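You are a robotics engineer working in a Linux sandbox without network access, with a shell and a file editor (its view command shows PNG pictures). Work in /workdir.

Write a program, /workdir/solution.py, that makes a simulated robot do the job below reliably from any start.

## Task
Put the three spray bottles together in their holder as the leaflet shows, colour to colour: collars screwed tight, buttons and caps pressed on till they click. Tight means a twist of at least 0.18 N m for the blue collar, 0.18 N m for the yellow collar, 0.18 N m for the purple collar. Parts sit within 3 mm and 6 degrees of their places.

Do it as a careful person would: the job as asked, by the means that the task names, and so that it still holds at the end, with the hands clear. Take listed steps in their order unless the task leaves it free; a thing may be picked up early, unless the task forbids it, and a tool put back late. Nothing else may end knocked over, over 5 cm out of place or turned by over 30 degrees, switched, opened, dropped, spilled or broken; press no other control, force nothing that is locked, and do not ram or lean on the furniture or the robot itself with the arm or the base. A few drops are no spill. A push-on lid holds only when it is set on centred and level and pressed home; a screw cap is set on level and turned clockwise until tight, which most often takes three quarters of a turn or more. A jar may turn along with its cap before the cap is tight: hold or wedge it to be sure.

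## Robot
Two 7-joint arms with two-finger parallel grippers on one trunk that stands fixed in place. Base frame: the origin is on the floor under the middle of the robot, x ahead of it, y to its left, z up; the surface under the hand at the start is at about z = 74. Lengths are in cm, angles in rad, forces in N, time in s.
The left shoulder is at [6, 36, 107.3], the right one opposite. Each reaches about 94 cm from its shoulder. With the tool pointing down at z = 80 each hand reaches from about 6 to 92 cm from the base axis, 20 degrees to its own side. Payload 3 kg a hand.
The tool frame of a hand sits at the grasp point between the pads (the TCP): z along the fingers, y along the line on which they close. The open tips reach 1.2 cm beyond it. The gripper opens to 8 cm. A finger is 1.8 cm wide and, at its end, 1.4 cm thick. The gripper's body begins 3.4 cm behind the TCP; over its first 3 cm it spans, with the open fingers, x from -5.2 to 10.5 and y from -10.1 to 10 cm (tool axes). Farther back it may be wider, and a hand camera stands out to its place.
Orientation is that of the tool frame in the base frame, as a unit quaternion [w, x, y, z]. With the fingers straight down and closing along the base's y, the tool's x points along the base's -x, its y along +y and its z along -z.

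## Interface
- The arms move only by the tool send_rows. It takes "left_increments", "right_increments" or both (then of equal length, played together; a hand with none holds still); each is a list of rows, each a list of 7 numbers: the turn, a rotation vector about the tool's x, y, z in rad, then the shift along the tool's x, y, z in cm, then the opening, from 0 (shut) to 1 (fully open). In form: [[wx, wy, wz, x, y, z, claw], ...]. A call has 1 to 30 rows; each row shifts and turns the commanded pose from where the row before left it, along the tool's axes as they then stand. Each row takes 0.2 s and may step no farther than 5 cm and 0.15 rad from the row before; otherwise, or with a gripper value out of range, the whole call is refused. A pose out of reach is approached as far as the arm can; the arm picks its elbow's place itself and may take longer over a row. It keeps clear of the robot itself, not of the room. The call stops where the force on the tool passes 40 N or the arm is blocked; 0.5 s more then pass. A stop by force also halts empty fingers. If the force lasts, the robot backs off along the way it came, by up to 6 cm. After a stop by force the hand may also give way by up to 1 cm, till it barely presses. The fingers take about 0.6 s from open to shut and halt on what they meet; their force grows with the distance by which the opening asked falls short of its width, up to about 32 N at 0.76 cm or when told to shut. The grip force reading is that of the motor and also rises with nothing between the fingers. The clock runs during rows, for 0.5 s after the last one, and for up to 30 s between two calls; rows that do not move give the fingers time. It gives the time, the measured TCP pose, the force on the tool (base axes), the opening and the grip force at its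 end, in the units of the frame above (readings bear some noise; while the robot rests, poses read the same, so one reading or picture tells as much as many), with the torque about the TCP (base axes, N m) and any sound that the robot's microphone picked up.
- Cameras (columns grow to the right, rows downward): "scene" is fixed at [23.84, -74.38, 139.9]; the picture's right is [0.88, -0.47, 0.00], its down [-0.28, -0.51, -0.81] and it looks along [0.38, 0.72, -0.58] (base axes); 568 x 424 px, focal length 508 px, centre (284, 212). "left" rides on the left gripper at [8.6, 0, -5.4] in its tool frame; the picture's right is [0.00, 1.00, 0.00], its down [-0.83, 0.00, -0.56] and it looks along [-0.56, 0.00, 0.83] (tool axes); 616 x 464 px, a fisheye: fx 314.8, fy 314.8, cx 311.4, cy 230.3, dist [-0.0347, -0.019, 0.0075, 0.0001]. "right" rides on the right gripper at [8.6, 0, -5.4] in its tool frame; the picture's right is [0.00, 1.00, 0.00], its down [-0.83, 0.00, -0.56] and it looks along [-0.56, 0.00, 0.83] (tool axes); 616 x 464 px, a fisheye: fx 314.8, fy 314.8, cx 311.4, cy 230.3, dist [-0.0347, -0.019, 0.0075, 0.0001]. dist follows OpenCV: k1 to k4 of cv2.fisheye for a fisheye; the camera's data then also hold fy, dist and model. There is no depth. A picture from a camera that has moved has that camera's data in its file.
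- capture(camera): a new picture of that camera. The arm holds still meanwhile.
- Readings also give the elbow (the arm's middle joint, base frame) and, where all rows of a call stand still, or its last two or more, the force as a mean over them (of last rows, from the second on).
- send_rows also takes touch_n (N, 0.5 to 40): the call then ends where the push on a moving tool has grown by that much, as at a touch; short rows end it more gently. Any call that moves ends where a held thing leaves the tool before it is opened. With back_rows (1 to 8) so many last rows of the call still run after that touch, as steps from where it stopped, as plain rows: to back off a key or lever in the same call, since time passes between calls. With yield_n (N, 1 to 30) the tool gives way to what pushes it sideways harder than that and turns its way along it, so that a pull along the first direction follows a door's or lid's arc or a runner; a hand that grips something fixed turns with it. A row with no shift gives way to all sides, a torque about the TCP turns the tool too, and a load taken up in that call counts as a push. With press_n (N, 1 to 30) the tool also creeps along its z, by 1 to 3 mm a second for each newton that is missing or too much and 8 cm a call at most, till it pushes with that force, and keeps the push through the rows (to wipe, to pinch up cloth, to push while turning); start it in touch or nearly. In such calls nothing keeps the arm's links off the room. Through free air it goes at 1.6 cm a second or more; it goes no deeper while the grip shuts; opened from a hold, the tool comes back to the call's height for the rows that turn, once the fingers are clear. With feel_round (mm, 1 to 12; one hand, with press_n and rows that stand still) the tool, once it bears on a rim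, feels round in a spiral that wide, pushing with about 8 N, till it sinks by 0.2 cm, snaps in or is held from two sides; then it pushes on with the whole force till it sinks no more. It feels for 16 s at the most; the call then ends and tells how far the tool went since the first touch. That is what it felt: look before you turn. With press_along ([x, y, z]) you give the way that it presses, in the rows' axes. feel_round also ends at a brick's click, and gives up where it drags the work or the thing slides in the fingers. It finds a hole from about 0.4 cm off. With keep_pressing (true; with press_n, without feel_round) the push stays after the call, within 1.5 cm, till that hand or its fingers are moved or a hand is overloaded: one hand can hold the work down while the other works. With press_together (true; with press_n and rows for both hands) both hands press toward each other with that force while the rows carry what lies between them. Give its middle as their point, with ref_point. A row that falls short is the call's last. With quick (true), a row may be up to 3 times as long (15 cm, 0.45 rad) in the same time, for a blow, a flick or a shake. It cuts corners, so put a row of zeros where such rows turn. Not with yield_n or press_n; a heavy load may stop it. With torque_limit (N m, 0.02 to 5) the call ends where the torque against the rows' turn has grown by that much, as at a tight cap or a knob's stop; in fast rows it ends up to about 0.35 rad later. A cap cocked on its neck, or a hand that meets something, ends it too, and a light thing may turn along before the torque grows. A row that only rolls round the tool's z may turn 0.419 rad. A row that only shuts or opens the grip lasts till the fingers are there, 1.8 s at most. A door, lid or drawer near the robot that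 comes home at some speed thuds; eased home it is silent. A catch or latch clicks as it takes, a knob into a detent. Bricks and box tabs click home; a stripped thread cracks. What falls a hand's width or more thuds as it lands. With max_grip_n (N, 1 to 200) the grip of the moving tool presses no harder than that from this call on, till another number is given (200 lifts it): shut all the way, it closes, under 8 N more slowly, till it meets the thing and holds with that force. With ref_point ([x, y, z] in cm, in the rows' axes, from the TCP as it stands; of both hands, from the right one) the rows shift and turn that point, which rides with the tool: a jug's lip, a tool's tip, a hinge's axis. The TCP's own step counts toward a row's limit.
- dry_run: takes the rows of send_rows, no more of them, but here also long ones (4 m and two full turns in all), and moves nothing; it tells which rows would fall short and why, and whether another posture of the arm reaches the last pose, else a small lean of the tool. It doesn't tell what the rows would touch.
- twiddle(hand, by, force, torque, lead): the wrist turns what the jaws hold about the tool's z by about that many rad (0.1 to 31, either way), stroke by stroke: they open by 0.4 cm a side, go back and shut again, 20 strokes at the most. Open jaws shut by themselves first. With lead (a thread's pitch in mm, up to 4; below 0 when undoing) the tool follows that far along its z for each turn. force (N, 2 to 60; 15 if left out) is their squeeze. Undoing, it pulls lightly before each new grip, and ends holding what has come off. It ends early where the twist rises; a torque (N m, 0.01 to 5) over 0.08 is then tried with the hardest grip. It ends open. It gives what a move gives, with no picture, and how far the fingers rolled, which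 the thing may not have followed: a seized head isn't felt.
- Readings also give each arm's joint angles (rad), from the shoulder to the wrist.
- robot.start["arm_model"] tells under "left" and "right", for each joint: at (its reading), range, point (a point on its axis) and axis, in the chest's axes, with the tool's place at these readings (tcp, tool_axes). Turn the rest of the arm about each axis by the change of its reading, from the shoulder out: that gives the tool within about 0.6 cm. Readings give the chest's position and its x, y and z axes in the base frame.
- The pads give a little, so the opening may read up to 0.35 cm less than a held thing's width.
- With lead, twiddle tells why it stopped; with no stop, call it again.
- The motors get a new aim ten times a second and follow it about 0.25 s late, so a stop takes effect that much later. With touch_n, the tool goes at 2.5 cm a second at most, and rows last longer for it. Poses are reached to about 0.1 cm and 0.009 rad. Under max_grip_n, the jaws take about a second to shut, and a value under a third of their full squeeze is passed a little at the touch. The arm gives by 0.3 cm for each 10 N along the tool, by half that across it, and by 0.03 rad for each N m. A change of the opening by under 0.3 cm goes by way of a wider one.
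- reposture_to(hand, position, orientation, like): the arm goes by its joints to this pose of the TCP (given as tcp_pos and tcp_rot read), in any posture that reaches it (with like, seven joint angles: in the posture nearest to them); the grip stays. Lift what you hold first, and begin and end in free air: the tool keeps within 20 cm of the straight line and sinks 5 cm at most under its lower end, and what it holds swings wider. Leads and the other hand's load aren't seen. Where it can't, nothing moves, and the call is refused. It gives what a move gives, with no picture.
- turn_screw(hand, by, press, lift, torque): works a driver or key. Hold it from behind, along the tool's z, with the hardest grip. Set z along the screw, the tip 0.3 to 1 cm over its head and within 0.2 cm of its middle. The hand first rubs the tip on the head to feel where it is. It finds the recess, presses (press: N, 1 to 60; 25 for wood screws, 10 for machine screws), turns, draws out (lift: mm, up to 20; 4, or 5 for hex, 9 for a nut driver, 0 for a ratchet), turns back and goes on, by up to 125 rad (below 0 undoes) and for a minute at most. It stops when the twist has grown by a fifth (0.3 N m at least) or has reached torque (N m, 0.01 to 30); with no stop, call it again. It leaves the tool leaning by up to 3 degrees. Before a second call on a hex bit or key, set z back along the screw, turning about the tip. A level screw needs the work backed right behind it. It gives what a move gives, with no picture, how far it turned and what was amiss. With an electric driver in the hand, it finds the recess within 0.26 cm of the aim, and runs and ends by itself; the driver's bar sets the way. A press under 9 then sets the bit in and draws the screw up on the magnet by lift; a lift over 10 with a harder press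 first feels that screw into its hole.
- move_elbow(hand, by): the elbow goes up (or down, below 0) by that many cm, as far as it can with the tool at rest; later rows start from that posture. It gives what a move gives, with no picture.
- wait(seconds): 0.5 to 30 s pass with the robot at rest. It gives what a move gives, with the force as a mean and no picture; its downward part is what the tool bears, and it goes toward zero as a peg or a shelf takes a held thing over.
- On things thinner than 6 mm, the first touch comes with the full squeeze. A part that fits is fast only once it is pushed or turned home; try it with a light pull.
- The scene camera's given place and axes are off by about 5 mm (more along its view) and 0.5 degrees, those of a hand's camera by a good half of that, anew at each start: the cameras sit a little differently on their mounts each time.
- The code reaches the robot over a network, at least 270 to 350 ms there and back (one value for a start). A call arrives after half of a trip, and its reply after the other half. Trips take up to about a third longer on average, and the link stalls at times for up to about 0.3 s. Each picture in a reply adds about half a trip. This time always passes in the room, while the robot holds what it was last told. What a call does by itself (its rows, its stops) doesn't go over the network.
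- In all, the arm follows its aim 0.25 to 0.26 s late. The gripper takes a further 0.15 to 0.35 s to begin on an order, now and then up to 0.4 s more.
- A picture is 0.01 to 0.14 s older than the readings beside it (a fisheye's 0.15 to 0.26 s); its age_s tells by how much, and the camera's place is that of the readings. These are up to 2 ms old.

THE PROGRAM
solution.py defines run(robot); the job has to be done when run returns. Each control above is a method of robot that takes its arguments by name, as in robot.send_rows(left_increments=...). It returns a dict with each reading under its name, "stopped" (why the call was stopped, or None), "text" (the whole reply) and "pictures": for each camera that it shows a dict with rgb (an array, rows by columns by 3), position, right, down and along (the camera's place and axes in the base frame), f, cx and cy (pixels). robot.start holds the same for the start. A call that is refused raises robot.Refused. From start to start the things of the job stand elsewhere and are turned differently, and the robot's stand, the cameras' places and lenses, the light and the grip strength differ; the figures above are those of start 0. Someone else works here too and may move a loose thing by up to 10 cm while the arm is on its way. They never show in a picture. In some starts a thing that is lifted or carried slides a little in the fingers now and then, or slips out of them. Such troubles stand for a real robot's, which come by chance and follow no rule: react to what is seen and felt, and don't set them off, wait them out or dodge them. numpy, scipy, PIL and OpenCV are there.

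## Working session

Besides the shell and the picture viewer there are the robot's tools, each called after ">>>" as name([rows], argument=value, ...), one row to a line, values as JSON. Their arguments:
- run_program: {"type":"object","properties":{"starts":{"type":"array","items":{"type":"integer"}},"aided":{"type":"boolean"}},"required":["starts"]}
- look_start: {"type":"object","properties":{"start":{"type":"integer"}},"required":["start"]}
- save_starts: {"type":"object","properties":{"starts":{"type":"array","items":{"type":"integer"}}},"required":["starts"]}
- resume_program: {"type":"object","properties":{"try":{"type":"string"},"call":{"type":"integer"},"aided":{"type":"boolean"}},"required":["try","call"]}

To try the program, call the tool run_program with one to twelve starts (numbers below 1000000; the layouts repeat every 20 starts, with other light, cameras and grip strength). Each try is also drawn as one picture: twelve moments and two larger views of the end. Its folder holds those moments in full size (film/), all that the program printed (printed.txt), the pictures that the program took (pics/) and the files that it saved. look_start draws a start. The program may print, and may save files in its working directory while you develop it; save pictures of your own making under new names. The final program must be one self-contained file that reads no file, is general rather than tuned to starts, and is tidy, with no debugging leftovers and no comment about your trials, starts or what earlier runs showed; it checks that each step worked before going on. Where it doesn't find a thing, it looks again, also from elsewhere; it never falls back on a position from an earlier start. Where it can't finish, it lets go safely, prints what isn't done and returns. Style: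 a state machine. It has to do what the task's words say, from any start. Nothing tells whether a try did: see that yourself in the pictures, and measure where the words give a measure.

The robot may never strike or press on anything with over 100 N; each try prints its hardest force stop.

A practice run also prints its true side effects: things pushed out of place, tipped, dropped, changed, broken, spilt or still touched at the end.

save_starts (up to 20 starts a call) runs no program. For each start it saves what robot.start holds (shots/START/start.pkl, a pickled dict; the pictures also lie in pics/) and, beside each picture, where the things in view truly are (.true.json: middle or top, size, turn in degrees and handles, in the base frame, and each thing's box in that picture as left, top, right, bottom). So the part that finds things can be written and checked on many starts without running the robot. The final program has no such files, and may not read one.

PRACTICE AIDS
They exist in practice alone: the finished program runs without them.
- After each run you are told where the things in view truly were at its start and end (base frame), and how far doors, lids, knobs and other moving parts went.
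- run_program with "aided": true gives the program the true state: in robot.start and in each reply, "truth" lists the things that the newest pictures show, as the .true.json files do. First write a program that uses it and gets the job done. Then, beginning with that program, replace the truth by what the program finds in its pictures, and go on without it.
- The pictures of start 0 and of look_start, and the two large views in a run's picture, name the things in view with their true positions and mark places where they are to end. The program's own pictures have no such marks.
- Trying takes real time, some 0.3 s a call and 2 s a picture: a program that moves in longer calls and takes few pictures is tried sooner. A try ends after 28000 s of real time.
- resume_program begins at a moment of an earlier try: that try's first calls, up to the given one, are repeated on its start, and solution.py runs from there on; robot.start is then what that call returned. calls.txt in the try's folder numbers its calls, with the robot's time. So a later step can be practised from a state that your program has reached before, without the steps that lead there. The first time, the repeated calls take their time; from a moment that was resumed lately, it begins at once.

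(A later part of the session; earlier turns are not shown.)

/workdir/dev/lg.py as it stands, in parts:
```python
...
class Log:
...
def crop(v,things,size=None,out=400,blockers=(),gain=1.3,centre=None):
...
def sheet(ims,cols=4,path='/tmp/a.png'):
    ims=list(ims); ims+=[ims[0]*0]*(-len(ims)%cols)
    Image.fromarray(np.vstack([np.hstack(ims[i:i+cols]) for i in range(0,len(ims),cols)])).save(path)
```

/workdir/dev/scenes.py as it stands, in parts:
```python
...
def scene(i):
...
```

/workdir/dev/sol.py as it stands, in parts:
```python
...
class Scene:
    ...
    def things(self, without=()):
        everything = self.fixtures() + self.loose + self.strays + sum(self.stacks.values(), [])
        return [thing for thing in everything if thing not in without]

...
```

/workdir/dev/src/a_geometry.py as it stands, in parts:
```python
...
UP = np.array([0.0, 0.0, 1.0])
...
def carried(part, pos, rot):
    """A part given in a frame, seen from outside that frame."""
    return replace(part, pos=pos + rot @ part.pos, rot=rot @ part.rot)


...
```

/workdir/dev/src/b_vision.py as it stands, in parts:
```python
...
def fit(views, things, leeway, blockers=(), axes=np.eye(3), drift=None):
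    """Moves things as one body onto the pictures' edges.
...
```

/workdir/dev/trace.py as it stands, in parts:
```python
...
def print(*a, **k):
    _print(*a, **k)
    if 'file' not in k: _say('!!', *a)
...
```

```bash
cd /workdir; cat dev/trace.py dev/drops.py dev/scatter.py; cat /tmp/v6.py; ls runs | tail -30; du -sh runs
```

```text
# ---- development tracing
import pickle as _pickle, time as _time, traceback as _tb, copy as _copy
np.set_printoptions(precision=2, suppress=True, linewidth=220)
_LOG, _JOB, _CALLS, _SEEN = [], [], [0], {}
_out = open('trace.txt', 'w')
def _say(*a):
    print(*a, file=_out, flush=True)
def _state(job):
    d = {k: v for k, v in job.__dict__.items() if k not in ('robot', 'arms', 'arm', 'views', 'plan', 'planner', 'parking')}
    d['part'] = job.plan.part if job.plan else None
    d['scene'] = dict(job.scene.__dict__, doubt=None)
    def plain(x):
        if isinstance(x, (Part, Holder, Stand, Leaflet)): return (type(x).__name__, _copy.deepcopy(x.__dict__))
        if isinstance(x, dict): return {k: plain(v) for k, v in x.items()}
        if isinstance(x, list): return [plain(v) for v in x]
        return x if isinstance(x, (int, float, str, tuple, np.ndarray, type(None))) else None
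    return plain(d)
def _look(self):
    r = self.robot.capture(camera=self.name); pic = r['pictures'][self.name]; _CALLS[0] += 1; self.listen(r)
    if 'heard' in r['text']: _say('   HEARD IN LOOK', [l for l in r['text'].split('\n') if 'heard' in l])
    v = View(pic, self.camera, self.width); v.n = len(_LOG)
    p = dict(pic); p['rgb'] = cv2.imencode('.jpg', np.asarray(pic['rgb']), [cv2.IMWRITE_JPEG_QUALITY, 98, cv2.IMWRITE_JPEG_SAMPLING_FACTOR, cv2.IMWRITE_JPEG_SAMPLING_FACTOR_444])[1]
    _LOG.append(dict(cam=self.name, pic=p, p=self.pose.pos, R=self.rot, w=self.width, truth=r.get('truth'), call=_CALLS[0], tag=_JOB[1],
                     corr=self.camera.correction.copy(), seat=(self.camera.seat_pos, self.camera.seat_rot), tint=self.camera.table_tint, job=_state(_JOB[0])))
    tr = ''
    job = _JOB[0]
    if r.get('truth') and job.plan and job.plan.part and _JOB[1] != 'map':
        me = job.lost or job.plan.part; ts = [t for t in r['truth'] if t['name'] == ('spray' if me.colour == 'white' else me.colour) + ' ' + me.kind]
        if ts:
            t = min(ts, key=lambda t: np.linalg.norm(np.array(t['centre']) - self.pose.pos)); tr = f"TRUE {t['centre']} foot {t['foot_top_z'][0]} yaw {t['yaw']} tilt {t['tilt']}"
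            if job.held:
                c = v.tool_rot.T @ (np.array(t['centre']) - v.tool_pos); m = job.held.at((job.held.shape.top + job.held.shape.bottom) / 2)
                tr += f' DIN {c - m}' + (' SLIP' if np.linalg.norm(c - m) > 0.25 or t['tilt'] > 2 else '')
    for t in r.get('truth') or []:
        c = np.array(t['centre']); old = _SEEN.setdefault(t['name'], [])
        if all(np.linalg.norm(c - o) > 0.6 for o in old):
            near_hand = any(np.linalg.norm((c - a.pose.pos)[:2]) < 1.5 for a in job.arms) and _JOB[1] in ('seat', 'release', 'screw', 'carry')
            if not near_hand and _JOB[1] not in ('survey', 'calibrate', 'map') and any(k in t['name'] for k in SHAPES): _say('   MOVED', t, [o.tolist() for o in old[:3]])
            old.append(c)
    _say(f'   look #{v.n} call {_CALLS[0]}', tr)
    return v
Arm.look = _look
_send = Arm.send
def _send2(self, steps, turn=0.0, **o):
    r = _send(self, steps, turn, **o); _CALLS[0] += 1
    ex = [l[:110] for l in self.reply['text'].split('\n') if not l.startswith(('time_s', 'left_', 'right_', 'chest', 'left joints', 'right joints', 'stops so far'))]
    ex = ['TOUCH' if 'changed by as much' in l else l for l in ex]
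    _say(f"   {self.name[0]}{_CALLS[0]} t={self.reply['time_s']} n={len(steps)} p={self.pose.pos} y={self.pose.yaw:.2f} pt={self.pose.pitch:.2f} w={self.width} f={self.force.round(1)} mz={self.twist_felt} q35={self.joints[2]:.1f},{self.joints[4]:.1f}", *[f'{k}={x}' for k, x in o.items() if k != 'press_along'], *ex)
    return r
Arm.send = _send2
_tw = Arm.twiddle
def _tw2(self, *a):
    r = _tw(self, *a); _CALLS[0] += 1
    ex = [l[:160] for l in self.reply['text'].split('\n') if not l.startswith(('time_s', 'left_', 'right_', 'chest', 'left joints', 'right joints', 'stops so far'))]
    _say(f"   twiddle {_CALLS[0]} t={self.reply['time_s']} p={self.pose.pos} y={self.pose.yaw:.2f} w={self.width}", *ex)
    return r
Arm.twiddle = _tw2
def _wrap(name, show):
    f = getattr(Job, name)
    def g(self, *a, **k):
        r = f(self, *a, **k); _say('  ', name, show(self, a, r)); return r
    setattr(Job, name, g)
def _wrap_state(name):
    f = getattr(Job, name)
    def g(self):
        _JOB[:] = [self, name]; _say(name.upper(), self.steps[:1], f'cpu {_time.process_time():.0f}'); return f(self)
    setattr(Job, name, g)
for _s in State:
    if _s is not State.DONE: _wrap_state(_s.name.lower())
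_wrap('sight_seat', lambda s, a, r: f'{r.pos} err {(r.pos - a[1].pos)}')
def _wrapc(cls, name, show):
    f = getattr(cls, name)
    def g(self, *a, **k):
        r = f(self, *a, **k); _say('  ', name, show(self, a, r)); return r
    setattr(cls, name, g)
def _plan(s, a, r): return r and f'{r.part} {r.part and r.part.pos} cost {r.cost:.2f} ' + (f'{r.arm.name} yaw {r.grasp.yaw:.2f} pitch {r.grasp.pitch} home {r.homeward} at {r.grasp.pos}' if r.arm else '')
_wrapc(Planner, 'fetching', _plan); _wrapc(Planner, 'clearing', _plan); _wrapc(Planner, 'screwing', _plan)
_wrapc(Planner, 'parking', lambda s, a, r: r and f'{r.pos} yaw {r.yaw:.2f} pitch {r.pitch:.2f}')
_FIT = [None]
_fit = fit
def fit(*a, **k):
    r = _fit(*a, **k); _FIT.append(r); del _FIT[:-12]; return r
_wrapc(Scene, 'top_sits', lambda s, a, r: f'{r} {_FIT[-1][0][0]} rise {_FIT[-1][0][0].pos[2] - s.seat_of(_FIT[-1][0][0].kind, a[1]).pos[2]:.2f} tilt {_FIT[-1][0][0].tilt:.3f} sup {_FIT[-1][1]:.2f}')
_resight = resight
def resight(v, p, b):
    _FIT[:] = []; r = _resight(v, p, b); _say('   resight', r and f'{r.pos} off {r.pos - p.pos} tilt {r.tilt:.2f}', 'sup', [round(f[1], 2) for f in _FIT]); return r
_held = locate_held
def locate_held(v, p, b):
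    _FIT[:] = []; r = _held(v, p, b)
    _say('   held', r[0].pos, f'tilt {r[0].tilt:.3f} off {r[0].pos - p.pos}', 'SLID' if r[1] else '', 'sup', [round(f[1], 2) for f in _FIT], f'dz {_FIT[1][0][0].pos[2] - p.pos[2]:.2f}'); return r
_seated = sight_seated
def sight_seated(*a):
    r = _seated(*a); _say(f'   seated {r[0].pos} {r[1]:.2f}'); return r
_calib = calibrate
def calibrate(c, v, h):
    r = _calib(c, v, h); _say('   calib', len(v), c.correction[:3], c.correction[3:] * 1000, r[0].pos, f'{heading(r[0].rot):.4f} {r[1]:.2f}'); return r
_find = find_parts
def find_parts(views, kind, colour, *a):
    r = _find(views, kind, colour, *a); _say('   find', colour, kind, *[f'{p.pos[:2]} {s:.2f}' for p, s in r[:5]]); return r
_fallen = find_fallen
def find_fallen(views, model, centre, reach, things):
    r = _fallen(views, model, centre, reach, things)
    _say('   fallen', model, len(views), reach, *[f'{p.middle} ax {p.rot[:, 2]} {s:.2f} |' for p, s in r[:3]])
    if r and reach < 10 and model.kind in ('cap', 'button'):
        p = r[0][0]; _say('   hollow', *[f"{'top' if h else 'bottom'} {x:.2f}/{w:.2f}" for v in views for h in (0.0, p.shape.top) for x, w in [hollowness(v, p, h, things)] if w])
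    return r
_print = print
def print(*a, **k):
    _print(*a, **k)
    if 'file' not in k: _say('!!', *a)
_run = run
def run(robot):
    try:
        _run(robot)
    except Exception:
        _say(_tb.format_exc()); raise
    finally:
        _pickle.dump(_LOG, open('log.pkl', 'wb'))

# ---- practice harness: lets parts fall in mid-carry
_carry, _DROPS = Job.carry, {}
_KINDS = ORDER
def _carry2(self):
    if not _DROPS:
        _DROPS['rng'] = rng = np.random.default_rng(int(abs(self.robot.start['left_tcp_pos'][0]) * 100) + int(self.robot.start['pictures']['scene']['rgb'].sum()) % 1000)
        _DROPS['todo'] = [(kind, COLOURS[rng.integers(3)]) for kind in _KINDS]
    rng, arm = _DROPS['rng'], self.arm
    if self.steps[0] in _DROPS['todo']:
        _DROPS['todo'].remove(self.steps[0]); pump = self.held.kind == 'pump'
        arm.follow([arm.pose.raised(11 if pump else rng.uniform(5, 9))])
        way = unit((self.scene.holder.pos - arm.pose.pos) * [1, 1, 0])
        if pump: arm.follow([replace(arm.pose, pos=arm.pose.pos + way * rng.uniform(3, 9))])
        else: arm.follow([replace(arm.pose, pitch=rng.choice([0.0, 0.8, 0.9, 1.0]))])
        arm.opening = arm.width + 2; arm.shift(way * 1.0); arm.rest(2); arm.set_opening(0.0)
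        _say('INJECTED DROP', self.held); self.check_grip()
    return _carry(self)
Job.carry = _carry2

def _scatter(robot):
    job = Job(robot); rng = np.random.default_rng(int(abs(robot.start['left_tcp_pos'][0]) * 100))
    job.survey(); job.calibrate(); job.map()
    parts = list(job.scene.loose); rng.shuffle(parts)
    for part in parts:
        try:
            for _ in range(2):
                job.plan = plan = job.planner.picking(part, job.arm); plan.homeward = True
                if plan.arm is None: raise Setback('no plan')
                if job.approach() is State.GRASP: break
            job.grasp(); arm = job.arm
            z = {'bottle': rng.uniform(86, 93), 'pump': rng.uniform(96, 99)}.get(part.kind, rng.uniform(86, 97))
            arm.follow([arm.pose.at_height(z)])
            way = unit((job.scene.holder.pos - arm.pose.pos) * [1, 1, 0]); k = rng.integers(0, 3) + (part.kind == 'pump') * 2
            step = list(arm.rot.T @ way * rng.uniform(1, 4))
            rows = [[0, 0, 0] + [float(x) for x in step] + [0.0 if i < k else (part.shape.width + 1.5) / 8] for i in range(k + 3)]
            arm.read(robot.send_rows(**{f'{arm.name}_increments': rows}), arm.pose.yaw)
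            job.lost = carried(job.held, arm.pose.pos, arm.rot); job.held = None; arm.opening = arm.width
            _JOB[1] = 'search'; _say('DROPPED', part, job.lost.pos)
            point = np.r_[arm.pose.pos[:2] - 3 * way[:2], TABLE]
            list(job.look_round(point, (-0.2, -2.6, -1.4)))
        except Setback as e:
            print('setback', e); job.held = None; job.let_go(HOVER)
    _JOB[1] = 'final'
    for arm in job.arms:
        for x, y, pitch in SURVEY_POSES: job.look_from(arm, Pose(np.array([x, y * arm.side, 104.0]), 0, pitch))
_run = _scatter
import sys; sys.path.insert(0,'/workdir/dev')
from lg import *
L=Log('023_start41'); last=None
for i in range(len(L)):
    st=unplain(L.L[i]['job'])['scene']['stand']
    if st is not None and (last is None or np.linalg.norm(st.pos-last)>0.01): print(i,st.pos,heading(st.rot)); last=st.pos
import re
ims=[]
for run in ('023_start42','023_start41','023_start44'):
    L=Log(run); looks=[]
    for line in open(f'runs/{run}/trace.txt'):
        m=re.search(r'look #(\d+)',line)
        if m: looks.append(int(m.group(1)))
        m=re.search(r'fallen (\w+ )?(cap|button) (\d) 6.0 \[(.*?)\] ax \[(.*?)\]',line)
        if m:
            c=np.array(m.group(4).split(),float); ax=np.array(m.group(5).split(),float)
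            if abs(ax[2])<0.5:
                for n in looks[-int(m.group(3)):]:
                    v=L[n]
                    if abs(unit(v.eye-c)@ax)>0.4: ims.append(crop(v,[],size=315*(3 if m.group(2)=='cap' else 1.4)/np.linalg.norm(v.eye-c),centre=c,out=170,gain=1.2))
L=Log('023_start42'); v=L[125]; ims.append(crop(v,[v.job['part']],out=170))
sheet(ims,7)
015_start3
016_start3
017_start0
017_start1
017_start2
017_start4
017_start5
017_start6
017_start7
017_start8
018_start1
019_start0
019_start7
020_start20
020_start23
020_start25
020_start26
020_start27
020_start31
020_start36
020_start39
021_start36
022_start1
022_start13
022_start2
022_start4
022_start6
023_start41
023_start42
023_start44
1.9G	runs
```

```bash
cd /workdir; grep -n "RELEASE" runs/020_start36/trace.txt | tail -4; grep -nE "^!!|thud" runs/020_start36/trace.txt | head; n=$(grep -n "thud" runs/020_start36/trace.txt | head -1 | cut -d: -f1); sed -n "$((n-32)),$((n+8))p" runs/020_start36/trace.txt | cut -c1-220
```

```text
566:RELEASE [('button', 'yellow')] cpu 92
593:RELEASE [('button', 'purple')] cpu 93
623:RELEASE [('cap', 'yellow')] cpu 94
664:RELEASE [('cap', 'purple')] cpu 95
121:   l83 t=217.7 n=8 p=[42.34 18.8  89.33] y=0.01 pt=-0.00 w=0.0 f=[ 0.3 -0.2 -0.4] mz=0.03 q35=0.9,0.2 heard: thud stopped in row 7 (left hand): the held thing left the tool; the commanded pose is now the measured one
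122:!! carry: the blue bottle has left the fingers
381:!! approach: the yellow collar is not where it was seen
399:!! grasp: the hand met something on its way down
411:!! grasp: the hand met something on its way down
423:!! grasp: the hand met something on its way down
673:!! not done: bottle of the blue bottle: none was found that could be grasped; pump of the blue bottle; collar of the blue bottle; button of the blue bottle; cap of the blue bottle
   l64 t=175.6 n=8 p=[38.51 -4.83 75.71] y=-0.00 pt=0.00 w=2.58 f=[-0.2  0.   0.3] mz=0.0 q35=0.3,-0.4 touch_n=4
   l65 t=176.6 n=1 p=[38.4  -5.03 75.47] y=-0.01 pt=-0.01 w=2.58 f=[0.1 0.2 1.5] mz=-0.03 q35=0.2,-0.4 touch_n=4
   l66 t=178.2 n=2 p=[38.39 -5.   75.42] y=-0.01 pt=-0.01 w=1.37 f=[0.1 1.1 0. ] mz=-0.03 q35=0.2,-0.4
   parking [71.   50.   75.42] yaw -0.18 pitch -0.01
PARK [('bottle', 'blue')] cpu 43
   l67 t=179.5 n=2 p=[38.29 -5.03 83.39] y=-0.01 pt=-0.01 w=1.37 f=[ 0.1  0.5 -0.8] mz=0.01 q35=0.4,-0.3
   l68 t=184.7 n=18 p=[71.11 49.83 79.76] y=-0.18 pt=-0.01 w=1.37 f=[ 0.7 -0.3  0. ] mz=0.01 q35=0.2,-0.2
   l69 t=187.7 n=10 p=[71.01 50.04 75.39] y=-0.18 pt=-0.01 w=1.37 f=[-0.3 -0.1  0. ] mz=0.03 q35=0.1,-0.2 touch_n=3 TOUCH
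   l70 t=190.1 n=2 p=[70.94 50.17 75.39] y=-0.18 pt=-0.01 w=2.48 f=[-0.4 -0.1 -0.2] mz=0.0 q35=0.1,-0.2
   l71 t=191.7 n=4 p=[70.92 50.03 82.36] y=-0.18 pt=-0.01 w=2.48 f=[-1.2  0.2 -0.5] mz=0.0 q35=0.2,-0.2
SEARCH [('bottle', 'blue')] cpu 43
   l72 t=193.1 n=3 p=[71.16 50.35 93.05] y=-0.18 pt=-0.00 w=2.48 f=[-0.7  0.3 -1.2] mz=0.01 q35=0.2,-0.1
   l73 t=194.7 n=4 p=[69.95 49.83 93.12] y=0.01 pt=0.30 w=7.93 f=[0.5 0.4 0.3] mz=-0.02 q35=0.1,-0.1
   MOVED {'name': 'spray button', 'centre': [71.5, 49.9, 74.7], 'size': [1.5, 1.5, 1.5], 'yaw': 19.0, 'tilt': 0, 'foot_top_z': [74.0, 75.5]} [[39.0, -4.9, 74.7], [37.7, 14.1, 74.7], [33.0, 7.1, 74.7]]
   look #27 call 74 TRUE [71.5, 49.9, 74.7] foot 74.0 yaw 19.0 tilt 0
   find white button [71.46 49.92] 0.47 [53.86 45.57] 0.12 [53.28 59.54] 0.07 [59.13 60.86] 0.03 [54.2  59.27] 0.00
   l75 t=200.5 n=21 p=[72.74 50.96 93.05] y=-2.39 pt=0.31 w=7.93 f=[-0.2  0.3 -0.8] mz=-0.04 q35=0.5,-0.6
   look #28 call 76 TRUE [71.5, 49.9, 74.7] foot 74.0 yaw 19.0 tilt 0
   find white button [71.47 49.92] 0.83 [29.7  67.51] 0.26 [97.04 13.24] 0.26 [35.67 66.61] 0.26 [24.38 64.89] 0.14
CHOOSE [('bottle', 'blue')] cpu 44
   clearing None
   fetching blue bottle [39.17 35.8  74.  ] cost 0.45 left yaw 0.02 pitch 0.0 home True at [39.17 35.8  80.2 ]
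APPROACH [('bottle', 'blue')] cpu 45
   l77 t=207.4 n=22 p=[39.21 35.87 87.42] y=0.02 pt=0.00 w=5.27 f=[-1.5  0.  -0.2] mz=-0.02 q35=0.5,0.3
   look #29 call 78 TRUE [39.1, 35.8, 78.6] foot 74.0 yaw 2.0 tilt 0
   resight [39.18 35.83 74.  ] off [0.01 0.02 0.  ] tilt 0.00 sup [0.97]
GRASP [('bottle', 'blue')] cpu 45
   l79 t=211.6 n=8 p=[39.1  35.77 80.53] y=0.04 pt=0.00 w=5.27 f=[-0.1 -0.5  0.1] mz=-0.02 q35=0.5,-0.3 touch_n=4
   l80 t=212.6 n=1 p=[39.25 35.78 80.16] y=0.04 pt=-0.00 w=5.27 f=[0.6 0.4 0.1] mz=-0.03 q35=0.4,-0.4 touch_n=4
   l81 t=214.2 n=2 p=[39.24 35.8  80.16] y=0.04 pt=-0.01 w=4.16 f=[ 0.   0.7 -0.5] mz=-0.02 q35=0.4,-0.4
CARRY [('bottle', 'blue')] cpu 45
   l82 t=215.7 n=3 p=[39.22 35.82 89.35] y=0.04 pt=-0.00 w=4.16 f=[-0.3  0.8 -0.3] mz=0.01 q35=0.6,0.4
   l83 t=217.7 n=8 p=[42.34 18.8  89.33] y=0.01 pt=-0.00 w=0.0 f=[ 0.3 -0.2 -0.4] mz=0.03 q35=0.9,0.2 heard: thud stopped in row 7 (left hand): the held thing left the tool; the commanded pose is now the measured one
!! carry: the blue bottle has left the fingers
RECOVER [('bottle', 'blue')] cpu 45
   l84 t=219.3 n=2 p=[42.31 18.98 89.39] y=0.01 pt=-0.01 w=1.1 f=[0.2 0.5 0. ] mz=0.01 q35=0.9,0.2
   l85 t=221.0 n=4 p=[42.35 18.94 96.47] y=0.01 pt=-0.01 w=1.1 f=[-0.9  0.1 -0.6] mz=0.01 q35=0.8,0.4
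SEARCH [('bottle', 'blue')] cpu 45
   l86 t=225.1 n=7 p=[41.08 19.73 92.98] y=-0.65 pt=0.30 w=8.01 f=[ 0.5 -0.2 -0.2] mz=0.01 q35=0.3,-0.0
   MOVED {'name': 'blue bottle', 'centre': [36.3, 40.9, 76.8], 'size': [4.2, 4.2, 9.2], 'yaw': -69.0, 'tilt': 79, 'foot_top_z': [73.9, 79.8]} [[39.1, 35.8, 78.6]]
   MOVED {'name': 'yellow collar', 'centre': [34.4, 45.1, 75.1], 'size': [3.5, 3.5, 2.3], 'yaw': 79.0, 'tilt': 0, 'foot_top_z': [74.0, 76.3]} [[35.1, 43.7, 75.1]]
```

```bash
cd /workdir; grep -E "SLID|SLIP" runs/01[6-9]*/trace.txt runs/02[0-1]*/trace.txt | cut -c1-230 | head -50
```

```text
runs/017_start0/trace.txt:   look #42 call 120 TRUE [58.8, 1.6, 83.9] foot 78.4 yaw -38.0 tilt 3 DIN [-0.13  0.09 -0.12] SLIP
runs/017_start0/trace.txt:   look #49 call 140 TRUE [58.9, -6.8, 84.0] foot 78.5 yaw -51.0 tilt 4 DIN [-0.24  0.02 -0.1 ] SLIP
runs/017_start1/trace.txt:   look #32 call 91 TRUE [43.8, -15.6, 82.4] foot 77.8 yaw 180.0 tilt 1 DIN [ 0.31 -0.06 -0.34] SLIP
runs/017_start1/trace.txt:   look #95 call 312 TRUE [43.7, 1.5, 87.6] foot 86.8 yaw 2.0 tilt 3 DIN [ 0.1  -0.07 -0.15] SLIP
runs/017_start2/trace.txt:   look #146 call 456 TRUE [43.4, 1.6, 90.6] foot 88.8 yaw -160.0 tilt 0 DIN [ 0.48  0.04 -0.22] SLIP
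runs/017_start5/trace.txt:   look #31 call 89 TRUE [48.7, -20.4, 83.0] foot 78.4 yaw -90.0 tilt 0 DIN [-0.02 -0.07  0.43] SLIP
runs/017_start7/trace.txt:   look #39 call 112 TRUE [44.0, -3.4, 83.9] foot 78.4 yaw -44.0 tilt 4 DIN [-0.21 -0.03 -0.04] SLIP
runs/017_start7/trace.txt:   look #46 call 132 TRUE [43.9, -12.0, 83.9] foot 78.4 yaw -65.0 tilt 3 DIN [-0.06 -0.03 -0.03] SLIP
runs/020_start23/trace.txt:   held [ 44.12 -20.47  88.76] tilt 0.021 off [0.28 0.07 0.15] SLID sup [0.5, 0.88, 0.95, 0.89, 0.89, 0.72] dz 0.09
runs/020_start23/trace.txt:   look #71 call 281 TRUE [43.4, -20.6, 87.4] foot 86.7 yaw 119.0 tilt 1 DIN [-0.16 -0.05  0.2 ] SLIP
runs/020_start23/trace.txt:   look #72 call 285 TRUE [43.5, -20.6, 87.4] foot 86.7 yaw 119.0 tilt 1 DIN [-0.18 -0.05  0.21] SLIP
runs/020_start23/trace.txt:   look #73 call 288 TRUE [43.5, -20.5, 87.5] foot 86.7 yaw 119.0 tilt 1 DIN [-0.29 -0.07  0.22] SLIP
runs/020_start23/trace.txt:   look #74 call 292 TRUE [43.4, -20.7, 87.6] foot 86.8 yaw 119.0 tilt 1 DIN [-0.27 -0.1   0.15] SLIP
runs/020_start23/trace.txt:   look #75 call 294 TRUE [43.6, -20.5, 87.6] foot 86.8 yaw 119.0 tilt 1 DIN [-0.26 -0.08  0.15] SLIP
runs/020_start25/trace.txt:   held [ 48.85 -20.49  88.62] tilt 0.005 off [-0.    0.    0.17] SLID sup [0.25, 0.75] dz 0.17
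runs/020_start26/trace.txt:   held [ 54.01 -20.35  88.59] tilt 0.009 off [0.1  0.02 0.11] SLID sup [0.5, 0.83, 0.69, 0.94, 0.48, 0.55] dz 0.08
runs/020_start31/trace.txt:   held [48.74 -1.84 86.95] tilt 0.059 off [-0.05  0.13  0.15] SLID sup [0.5, 0.56, 1.0, 1.0, 0.52, 0.94] dz 0.09
runs/020_start31/trace.txt:   look #81 call 330 TRUE [48.9, -2.1, 87.5] foot 86.7 yaw -159.0 tilt 3 DIN [-0.1  -0.05  0.12] SLIP
runs/020_start31/trace.txt:   held [ 49.27 -10.61  88.69] tilt 0.010 off [ 0.27 -0.05  0.12] SLID sup [0.5, 0.67, 0.95, 0.26, 1.0, 0.75] dz 0.08
runs/020_start31/trace.txt:   look #85 call 345 TRUE [48.5, -10.5, 87.5] foot 86.7 yaw -61.0 tilt 0 DIN [-0.19  0.03  0.17] SLIP
runs/020_start31/trace.txt:   look #86 call 348 TRUE [48.5, -10.4, 87.5] foot 86.7 yaw -61.0 tilt 0 DIN [-0.24 -0.04  0.16] SLIP
runs/020_start31/trace.txt:   look #87 call 351 TRUE [48.6, -10.4, 87.5] foot 86.8 yaw -61.0 tilt 0 DIN [-0.16  0.01  0.22] SLIP
runs/020_start36/trace.txt:   held [44.22  3.13 89.33] tilt 0.024 off [ 0.15  0.16 -0.1 ] SLID sup [0.47, 0.49, 0.85, 0.92, 0.79, 0.91] dz 0.01
runs/020_start39/trace.txt:   look #17 call 46 TRUE [43.9, 6.8, 83.8] foot 79.1 yaw -90.0 tilt 1 DIN [-0.28 -0.1   0.01] SLIP
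runs/020_start39/trace.txt:   look #18 call 48 TRUE [43.7, 6.7, 82.0] foot 77.4 yaw -90.0 tilt 0 DIN [-0.27 -0.01  0.03] SLIP
```

```bash
cd /workdir; for r in 020_start36 021_start36; do echo $r; grep -nE "^!!|thud|MOVED" runs/$r/trace.txt | cut -c1-200; done; sed -n 598,672p runs/020_start36/trace.txt | cut -c1-200
```

```text
020_start36
102:   MOVED {'name': 'spray button', 'centre': [71.5, 49.9, 74.7], 'size': [1.5, 1.5, 1.5], 'yaw': 19.0, 'tilt': 0, 'foot_top_z': [74.0, 75.5]} [[39.0, -4.9, 74.7], [37.7, 14.1, 74.7], [33.0, 7.1, 74
121:   l83 t=217.7 n=8 p=[42.34 18.8  89.33] y=0.01 pt=-0.00 w=0.0 f=[ 0.3 -0.2 -0.4] mz=0.03 q35=0.9,0.2 heard: thud stopped in row 7 (left hand): the held thing left the tool; the commanded pose is 
122:!! carry: the blue bottle has left the fingers
128:   MOVED {'name': 'blue bottle', 'centre': [36.3, 40.9, 76.8], 'size': [4.2, 4.2, 9.2], 'yaw': -69.0, 'tilt': 79, 'foot_top_z': [73.9, 79.8]} [[39.1, 35.8, 78.6]]
129:   MOVED {'name': 'yellow collar', 'centre': [34.4, 45.1, 75.1], 'size': [3.5, 3.5, 2.3], 'yaw': 79.0, 'tilt': 0, 'foot_top_z': [74.0, 76.3]} [[35.1, 43.7, 75.1]]
381:!! approach: the yellow collar is not where it was seen
399:!! grasp: the hand met something on its way down
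411:!! grasp: the hand met something on its way down
423:!! grasp: the hand met something on its way down
431:   MOVED {'name': 'blue bottle', 'centre': [35.7, 40.0, 76.8], 'size': [4.2, 4.2, 9.2], 'yaw': -74.0, 'tilt': 80, 'foot_top_z': [73.9, 79.6]} [[39.1, 35.8, 78.6], [36.3, 40.9, 76.8]]
442:   MOVED {'name': 'blue bottle', 'centre': [37.0, 39.5, 76.1], 'size': [4.2, 4.2, 9.2], 'yaw': 74.0, 'tilt': 90, 'foot_top_z': [74.0, 78.2]} [[39.1, 35.8, 78.6], [36.3, 40.9, 76.8], [35.7, 40.0, 7
630:   MOVED {'name': 'spray pump', 'centre': [34.6, 8.0, 76.1], 'size': [2.3, 2.3, 10.8], 'yaw': -176.0, 'tilt': 90, 'foot_top_z': [74.5, 77.7]} [[41.8, -21.2, 80.9], [44.5, -25.9, 80.9], [47.3, -30.
631:   MOVED {'name': 'yellow bottle', 'centre': [34.8, 6.2, 76.1], 'size': [4.2, 4.2, 9.2], 'yaw': 94.0, 'tilt': 90, 'foot_top_z': [74.0, 78.2]} [[47.0, 30.6, 78.6], [43.7, 2.9, 84.0], [43.8, 3.0, 82
632:   MOVED {'name': 'blue collar', 'centre': [30.0, 17.2, 75.1], 'size': [3.5, 3.5, 2.3], 'yaw': -63.0, 'tilt': 0, 'foot_top_z': [74.0, 76.3]} [[33.0, 13.4, 75.1]]
633:   MOVED {'name': 'spray button', 'centre': [34.2, 13.3, 76.1], 'size': [1.5, 1.5, 1.5], 'yaw': -176.0, 'tilt': 90, 'foot_top_z': [75.1, 77.2]} [[39.0, -4.9, 74.7], [37.7, 14.1, 74.7], [33.0, 7.1,
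634:   MOVED {'name': 'yellow collar', 'centre': [34.4, 10.7, 76.1], 'size': [3.5, 3.5, 2.3], 'yaw': 4.0, 'tilt': 90, 'foot_top_z': [73.6, 78.6]} [[35.1, 43.7, 75.1], [34.4, 45.1, 75.1], [43.7, 2.8, 8
635:   MOVED {'name': 'yellow cap', 'centre': [34.2, 13.1, 76.1], 'size': [3.1, 3.1, 3.7], 'yaw': -176.0, 'tilt': 90, 'foot_top_z': [73.9, 78.3]} [[72.1, -18.2, 75.8], [44.2, 3.1, 91.2], [43.8, 3.0, 8
673:!! not done: bottle of the blue bottle: none was found that could be grasped; pump of the blue bottle; collar of the blue bottle; button of the blue bottle; cap of the blue bottle
021_start36
CHOOSE [('cap', 'yellow')] cpu 93
   fetching yellow cap [ 72.15 -18.31  74.  ] cost 0.32 right yaw 0.78 pitch 0.0 home True at [ 72.15 -18.31  76.6 ]
APPROACH [('cap', 'yellow')] cpu 93
   l349 t=852.6 n=4 p=[ 43.73  -5.47 106.12] y=-1.18 pt=0.00 w=2.47 f=[ 0.   0.  -0.3] mz=-0.01 q35=0.6,-0.0
   l350 t=856.9 n=17 p=[ 41.97  48.1  105.81] y=0.01 pt=0.01 w=7.96 f=[-0.5  0.5  0.5] mz=0.01 q35=-0.0,-0.0
   r351 t=861.3 n=18 p=[ 72.23 -18.23  83.82] y=0.78 pt=-0.00 w=4.13 f=[0.  0.6 1.2] mz=0.0 q35=0.3,-0.3
   look #102 call 352 TRUE [72.1, -18.2, 75.8] foot 74.0 yaw -150.0 tilt 0
   resight [ 72.04 -18.32  74.  ] off [-0.11 -0.01  0.  ] tilt 0.00 sup [0.8]
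GRASP [('cap', 'yellow')] cpu 93
   r353 t=865.4 n=8 p=[ 71.95 -18.34  76.7 ] y=0.78 pt=0.00 w=4.13 f=[-0.1  0.2  0.3] mz=0.01 q35=0.3,-0.3 touch_n=4
   r354 t=866.4 n=1 p=[ 72.05 -18.32  76.6 ] y=0.78 pt=0.00 w=4.13 f=[-0.9  0.3 -0.1] mz=0.0 q35=0.3,-0.3 touch_n=4
   r355 t=868.0 n=2 p=[ 72.06 -18.27  76.61] y=0.78 pt=0.00 w=3.0 f=[ 0.6 -0.5 -0.5] mz=0.01 q35=0.3,-0.3
CARRY [('cap', 'yellow')] cpu 93
   r356 t=870.1 n=6 p=[ 71.81 -18.4   97.82] y=0.78 pt=-0.00 w=3.0 f=[ 0.7 -0.1 -0.6] mz=0.03 q35=0.4,-0.2
   r357 t=873.7 n=14 p=[44.12  3.07 92.05] y=0.98 pt=0.00 w=3.0 f=[-0.6  0.3 -0.2] mz=0.0 q35=0.6,-0.2
SEAT [('cap', 'yellow')] cpu 94
   look #103 call 358 TRUE [44.2, 3.1, 91.2] foot 89.3 yaw -139.0 tilt 0 DIN [-0.18 -0.02  0.03]
   held [44.22  3.13 89.33] tilt 0.024 off [ 0.15  0.16 -0.1 ] SLID sup [0.47, 0.49, 0.85, 0.92, 0.79, 0.91] dz 0.01
   sight_seat [43.9   2.99 84.5 ] err [-0.32 -0.14 -4.83]
   r359 t=877.1 n=5 p=[43.75  2.88 88.14] y=0.98 pt=-0.02 w=3.0 f=[ 0.7 -0.7 -0.1] mz=0.0 q35=0.5,-0.3 touch_n=4
   look #104 call 360 TRUE [43.8, 3.0, 87.3] foot 85.4 yaw -139.0 tilt 1 DIN [ 0.06  0.07 -0.03]
   held [43.89  2.98 85.47] tilt 0.001 off [-0.01 -0.03  0.  ]  sup [0.91, 0.91] dz -0.01
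   sight_seat [43.93  3.08 84.5 ] err [ 0.05  0.1  -0.97]
   r361 t=878.7 n=1 p=[43.78  2.98 88.16] y=0.98 pt=-0.02 w=3.0 f=[ 0.5  1.4 -0.2] mz=0.01 q35=0.5,-0.3 touch_n=4
   r362 t=880.9 n=7 p=[43.76  2.94 87.3 ] y=0.98 pt=-0.02 w=3.0 f=[-0.2 -1.8 -1.1] mz=-0.02 q35=0.5,-0.3 touch_n=8 heard: snap TOUCH
RELEASE [('cap', 'yellow')] cpu 94
   r363 t=882.5 n=2 p=[43.76  2.93 87.3 ] y=0.98 pt=-0.02 w=4.06 f=[ 0.6  0.9 -0.7] mz=0.01 q35=0.5,-0.3
   r364 t=883.9 n=3 p=[43.67  3.02 91.38] y=0.98 pt=-0.03 w=4.06 f=[0.3 0.3 0.4] mz=0.02 q35=0.6,-0.2
   look #105 call 365 TRUE [43.6, 3.4, 88.7] foot 86.6 yaw -141.0 tilt 8
   top_sits False yellow cap rise -0.03 tilt 0.027 sup 0.28
   r366 t=885.6 n=1 p=[43.7   3.08 93.91] y=0.98 pt=-0.02 w=4.06 f=[-0.2 -0.3  0.8] mz=0.0 q35=0.6,-0.1
   r367 t=887.2 n=4 p=[44.65  4.16 93.98] y=1.00 pt=0.30 w=7.99 f=[-0.1 -0.4  0.6] mz=-0.03 q35=0.5,-0.3
   MOVED {'name': 'spray pump', 'centre': [34.6, 8.0, 76.1], 'size': [2.3, 2.3, 10.8], 'yaw': -176.0, 'tilt': 90, 'foot_top_z': [74.5, 77.7]} [[41.8, -21.2, 80.9], [44.5, -25.9, 80.9], [47.3, -30.7, 8
   MOVED {'name': 'yellow bottle', 'centre': [34.8, 6.2, 76.1], 'size': [4.2, 4.2, 9.2], 'yaw': 94.0, 'tilt': 90, 'foot_top_z': [74.0, 78.2]} [[47.0, 30.6, 78.6], [43.7, 2.9, 84.0], [43.8, 3.0, 82.0]]
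   MOVED {'name': 'blue collar', 'centre': [30.0, 17.2, 75.1], 'size': [3.5, 3.5, 2.3], 'yaw': -63.0, 'tilt': 0, 'foot_top_z': [74.0, 76.3]} [[33.0, 13.4, 75.1]]
   MOVED {'name': 'spray button', 'centre': [34.2, 13.3, 76.1], 'size': [1.5, 1.5, 1.5], 'yaw': -176.0, 'tilt': 90, 'foot_top_z': [75.1, 77.2]} [[39.0, -4.9, 74.7], [37.7, 14.1, 74.7], [33.0, 7.1, 74.
   MOVED {'name': 'yellow collar', 'centre': [34.4, 10.7, 76.1], 'size': [3.5, 3.5, 2.3], 'yaw': 4.0, 'tilt': 90, 'foot_top_z': [73.6, 78.6]} [[35.1, 43.7, 75.1], [34.4, 45.1, 75.1], [43.7, 2.8, 89.7]
   MOVED {'name': 'yellow cap', 'centre': [34.2, 13.1, 76.1], 'size': [3.1, 3.1, 3.7], 'yaw': -176.0, 'tilt': 90, 'foot_top_z': [73.9, 78.3]} [[72.1, -18.2, 75.8], [44.2, 3.1, 91.2], [43.8, 3.0, 87.3]
   look #106 call 368 TRUE [34.2, 13.1, 76.1] foot 73.9 yaw -176.0 tilt 90
   top_sits False yellow cap rise -0.07 tilt 0.011 sup 0.24
   r369 t=891.2 n=13 p=[42.86  3.99 94.  ] y=2.40 pt=0.30 w=7.99 f=[-0.2 -0.6  0.4] mz=0.01 q35=0.7,-0.6
   look #107 call 370 TRUE [34.2, 13.1, 76.1] foot 73.9 yaw -176.0 tilt 90
   top_sits False yellow cap rise -0.26 tilt 0.026 sup 0.36
CHOOSE [('cap', 'purple')] cpu 95
   fetching purple cap [ 58.67 -21.21  74.  ] cost 0.03 right yaw 1.11 pitch 0.0 home True at [ 58.67 -21.21  76.6 ]
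APPROACH [('cap', 'purple')] cpu 95
   r371 t=898.2 n=15 p=[ 58.67 -21.47  83.75] y=1.11 pt=-0.00 w=4.18 f=[-0.4 -0.5  0.4] mz=-0.02 q35=-0.4,0.3
   look #108 call 372 TRUE [58.6, -21.1, 75.8] foot 74.0 yaw 81.0 tilt 0
   resight [ 58.64 -21.14  74.  ] off [-0.03  0.06 -0.  ] tilt 0.00 sup [0.86]
GRASP [('cap', 'purple')] cpu 95
   r373 t=902.3 n=8 p=[ 58.69 -20.87  76.8 ] y=1.11 pt=0.00 w=4.18 f=[ 0.1  0.  -0.1] mz=0.01 q35=-0.3,0.4 touch_n=4
   r374 t=903.4 n=1 p=[ 58.68 -21.16  76.6 ] y=1.11 pt=0.00 w=4.18 f=[ 0.  -0.2 -0.8] mz=0.01 q35=-0.3,0.4 touch_n=4
   r375 t=905.0 n=2 p=[ 58.67 -21.14  76.62] y=1.11 pt=-0.00 w=2.95 f=[-0.2 -0.5  0.6] mz=0.01 q35=-0.3,0.5
CARRY [('cap', 'purple')] cpu 95
   r376 t=906.8 n=5 p=[ 58.73 -21.22  93.82] y=1.11 pt=-0.00 w=2.95 f=[-0.2  0.3  0.2] mz=0.03 q35=-0.5,0.1
   r377 t=909.0 n=7 p=[43.69 -5.61 91.8 ] y=0.98 pt=-0.00 w=2.95 f=[-0.4  0.   0.2] mz=0.0 q35=-0.3,0.0
SEAT [('cap', 'purple')] cpu 95
   look #109 call 378 TRUE [43.7, -5.6, 91.0] foot 89.2 yaw 73.0 tilt 1 DIN [-0.08 -0.03 -0.05]
   held [43.74 -5.6  89.18] tilt 0.010 off [0.09 0.06 0.03]  sup [0.86, 0.57] dz 0.10
   sight_seat [43.85 -5.54 84.5 ] err [ 0.11  0.06 -4.68]
   r379 t=912.2 n=5 p=[43.83 -5.52 88.12] y=0.99 pt=-0.01 w=2.95 f=[0.7 0.2 0. ] mz=0.0 q35=-0.4,0.1 touch_n=4
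   look #110 call 380 TRUE [43.9, -5.5, 87.4] foot 85.5 yaw 73.0 tilt 0 DIN [-0.1  -0.03 -0.1 ]
   held [43.89 -5.53 85.53] tilt 0.003 off [0.07 0.04 0.03]  sup [0.82, 0.72] dz 0.08
   sight_seat [43.9  -5.49 84.5 ] err [ 0.02  0.03 -1.03]
   r381 t=914.9 n=7 p=[43.86 -5.48 87.24] y=0.99 pt=-0.01 w=2.95 f=[-1.4  0.   1.7] mz=-0.01 q35=-0.4,0.1 touch_n=8 TOUCH
   r382 t=916.9 n=6 p=[43.87 -5.49 87.12] y=0.99 pt=-0.01 w=2.95 f=[-2.5 -1.  11.8] mz=0.06 q35=-0.4,0.1 press_n=12 heard: snap
RELEASE [('cap', 'purple')] cpu 95
   r383 t=919.0 n=2 p=[43.87 -5.5  87.13] y=0.99 pt=-0.01 w=4.09 f=[-0.7 -0.6 -0.4] mz=-0.06 q35=-0.4,0.1
   r384 t=920.4 n=3 p=[43.84 -5.62 90.59] y=0.99 pt=-0.01 w=4.09 f=[0.3 0.5 0.3] mz=-0.01 q35=-0.4,0.1
   look #111 call 385 TRUE [43.9, -5.5, 86.4] foot 84.5 yaw 73.0 tilt 0
   top_sits True purple cap rise 0.03 tilt 0.006 sup 0.74
CHOOSE [] cpu 95
FINISH [] cpu 95
   r386 t=922.6 n=4 p=[ 43.88  -5.56 106.13] y=0.99 pt=-0.01 w=4.09 f=[-0.3  0.4 -0.1] mz=-0.01 q35=-0.4,-0.1
   r387 t=926.1 n=13 p=[ 41.94 -47.91 105.97] y=-0.00 pt=0.01 w=7.98 f=[-0.3  0.   0. ] mz=-0.03 q35=-0.7,-0.4grep: runs/021_start36/trace.txt: No such file or directory
```

```bash
cd /workdir; ls runs/020_start36 runs/021_start36 runs/020_start36/film; cat > /tmp/v7.py <<'E'
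import sys; sys.path.insert(0,'/workdir/dev')
from lg import *
L=Log('020_start36')
ims=[crop(L[i],[],size=230,out=480,centre=L[i].tool_pos-2*UP) for i in (104,105,111)]
sheet(ims,3)
for t in L[105].truth: print(t)
E
python3 /tmp/v7.py | grep -E "yellow|pump|button" | cut -c1-200; sed -n 360,372p runs/020_start36/calls.txt | cut -c1-250
```

```text
runs/020_start36:
calls.txt
film
film.png
log.pkl
pics
printed.txt
solution.py
trace.txt

runs/020_start36/film:
00_0s.png
01_25s.png
02_72s.png
03_108s.png
04_153s.png
05_208s.png
06_276s.png
07_347s.png
08_434s.png
09_537s.png
10_784s.png
11_926s.png

runs/021_start36:
calls.txt
film
film.png
log.pkl
pics
printed.txt
solution.py
{'name': 'spray pump', 'centre': [44.1, 2.9, 83.6], 'size': [2.3, 2.3, 10.8], 'yaw': -51.0, 'tilt': 8, 'foot_top_z': [78.1, 89.1]}
{'name': 'yellow bottle', 'centre': [44.3, 2.8, 81.8], 'size': [4.2, 4.2, 9.2], 'yaw': -2.0, 'tilt': 8, 'foot_top_z': [76.8, 86.8]}
{'name': 'spray pump', 'centre': [43.9, -5.5, 81.2], 'size': [2.3, 2.3, 10.8], 'yaw': -34.0, 'tilt': 0, 'foot_top_z': [75.8, 86.6]}
{'name': 'spray pump', 'centre': [47.3, -30.8, 80.9], 'size': [2.3, 2.3, 10.8], 'yaw': -60.0, 'tilt': 0, 'foot_top_z': [75.5, 86.3]}
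{'name': 'spray button', 'centre': [43.6, 3.4, 88.9], 'size': [1.5, 1.5, 1.5], 'yaw': -38.0, 'tilt': 8, 'foot_top_z': [88.0, 89.8]}
{'name': 'yellow collar', 'centre': [43.8, 3.2, 86.3], 'size': [3.5, 3.5, 2.3], 'yaw': 42.0, 'tilt': 8, 'foot_top_z': [84.9, 87.7]}
{'name': 'spray button', 'centre': [37.7, 14.1, 74.7], 'size': [1.5, 1.5, 1.5], 'yaw': -3.0, 'tilt': 0, 'foot_top_z': [74.0, 75.5]}
{'name': 'yellow cap', 'centre': [43.6, 3.4, 88.7], 'size': [3.1, 3.1, 3.7], 'yaw': -141.0, 'tilt': 8, 'foot_top_z': [86.6, 90.8]}
{'name': 'spray button', 'centre': [43.9, -5.5, 86.6], 'size': [1.5, 1.5, 1.5], 'yaw': 38.0, 'tilt': 0, 'foot_top_z': [85.8, 87.3]}
360 865.4 s send_rows
361 866.4 s send_rows
362 868.0 s send_rows
363 870.1 s send_rows
364 873.7 s send_rows
365 874.0 s capture
366 877.1 s send_rows
367 877.4 s capture
368 878.7 s send_rows
369 880.9 s send_rows
370 882.5 s send_rows
371 883.9 s send_rows
372 884.2 s capture
```

View /tmp/a.png

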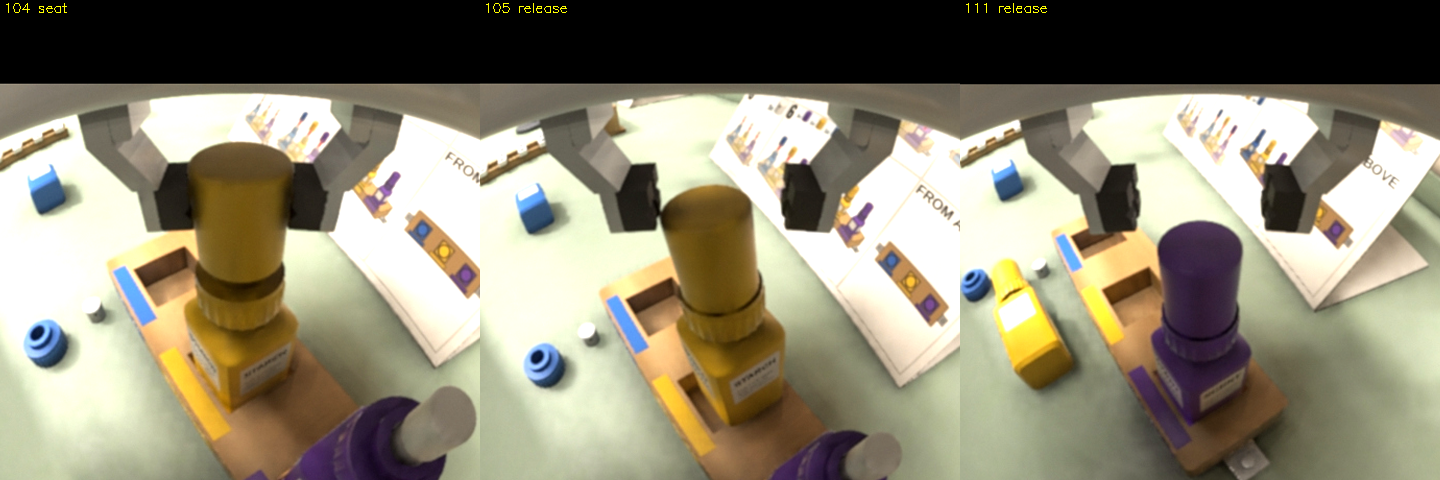

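```bash
cd /workdir; cat > /tmp/v8.py <<'E'
import sys; sys.path.insert(0,'/workdir/dev')
from lg import *
ims=[]
for run in ('020_start23','020_start25','020_start26','020_start31','020_start20','020_start27'):
    L=Log(run); prev=None
    for i in range(len(L)):
        l=L.L[i]
        if l['tag']=='seat' and prev!='seat' and l['job']['held'] and l['job']['held'][1]['kind']=='button':
            v=L[i]; p=carried(v.job['held'],v.tool_pos,v.tool_rot)
            (s,),sup=fit([v],[p],(0.04, 0.03, 0.02, 0.004, 0.004, 0.01),v.scene.things(),v.tool_rot)
            im=crop(v,[s],size=45,out=240,gain=1.4); cv2.putText(im,f'{run[9:]} {sup:.2f}',(3,230),0,.5,(255,255,0)); ims.append(im)
        prev=l['tag']
sheet(ims,6)
E
python3 /tmp/v8.py
```

```text
(no output)
```

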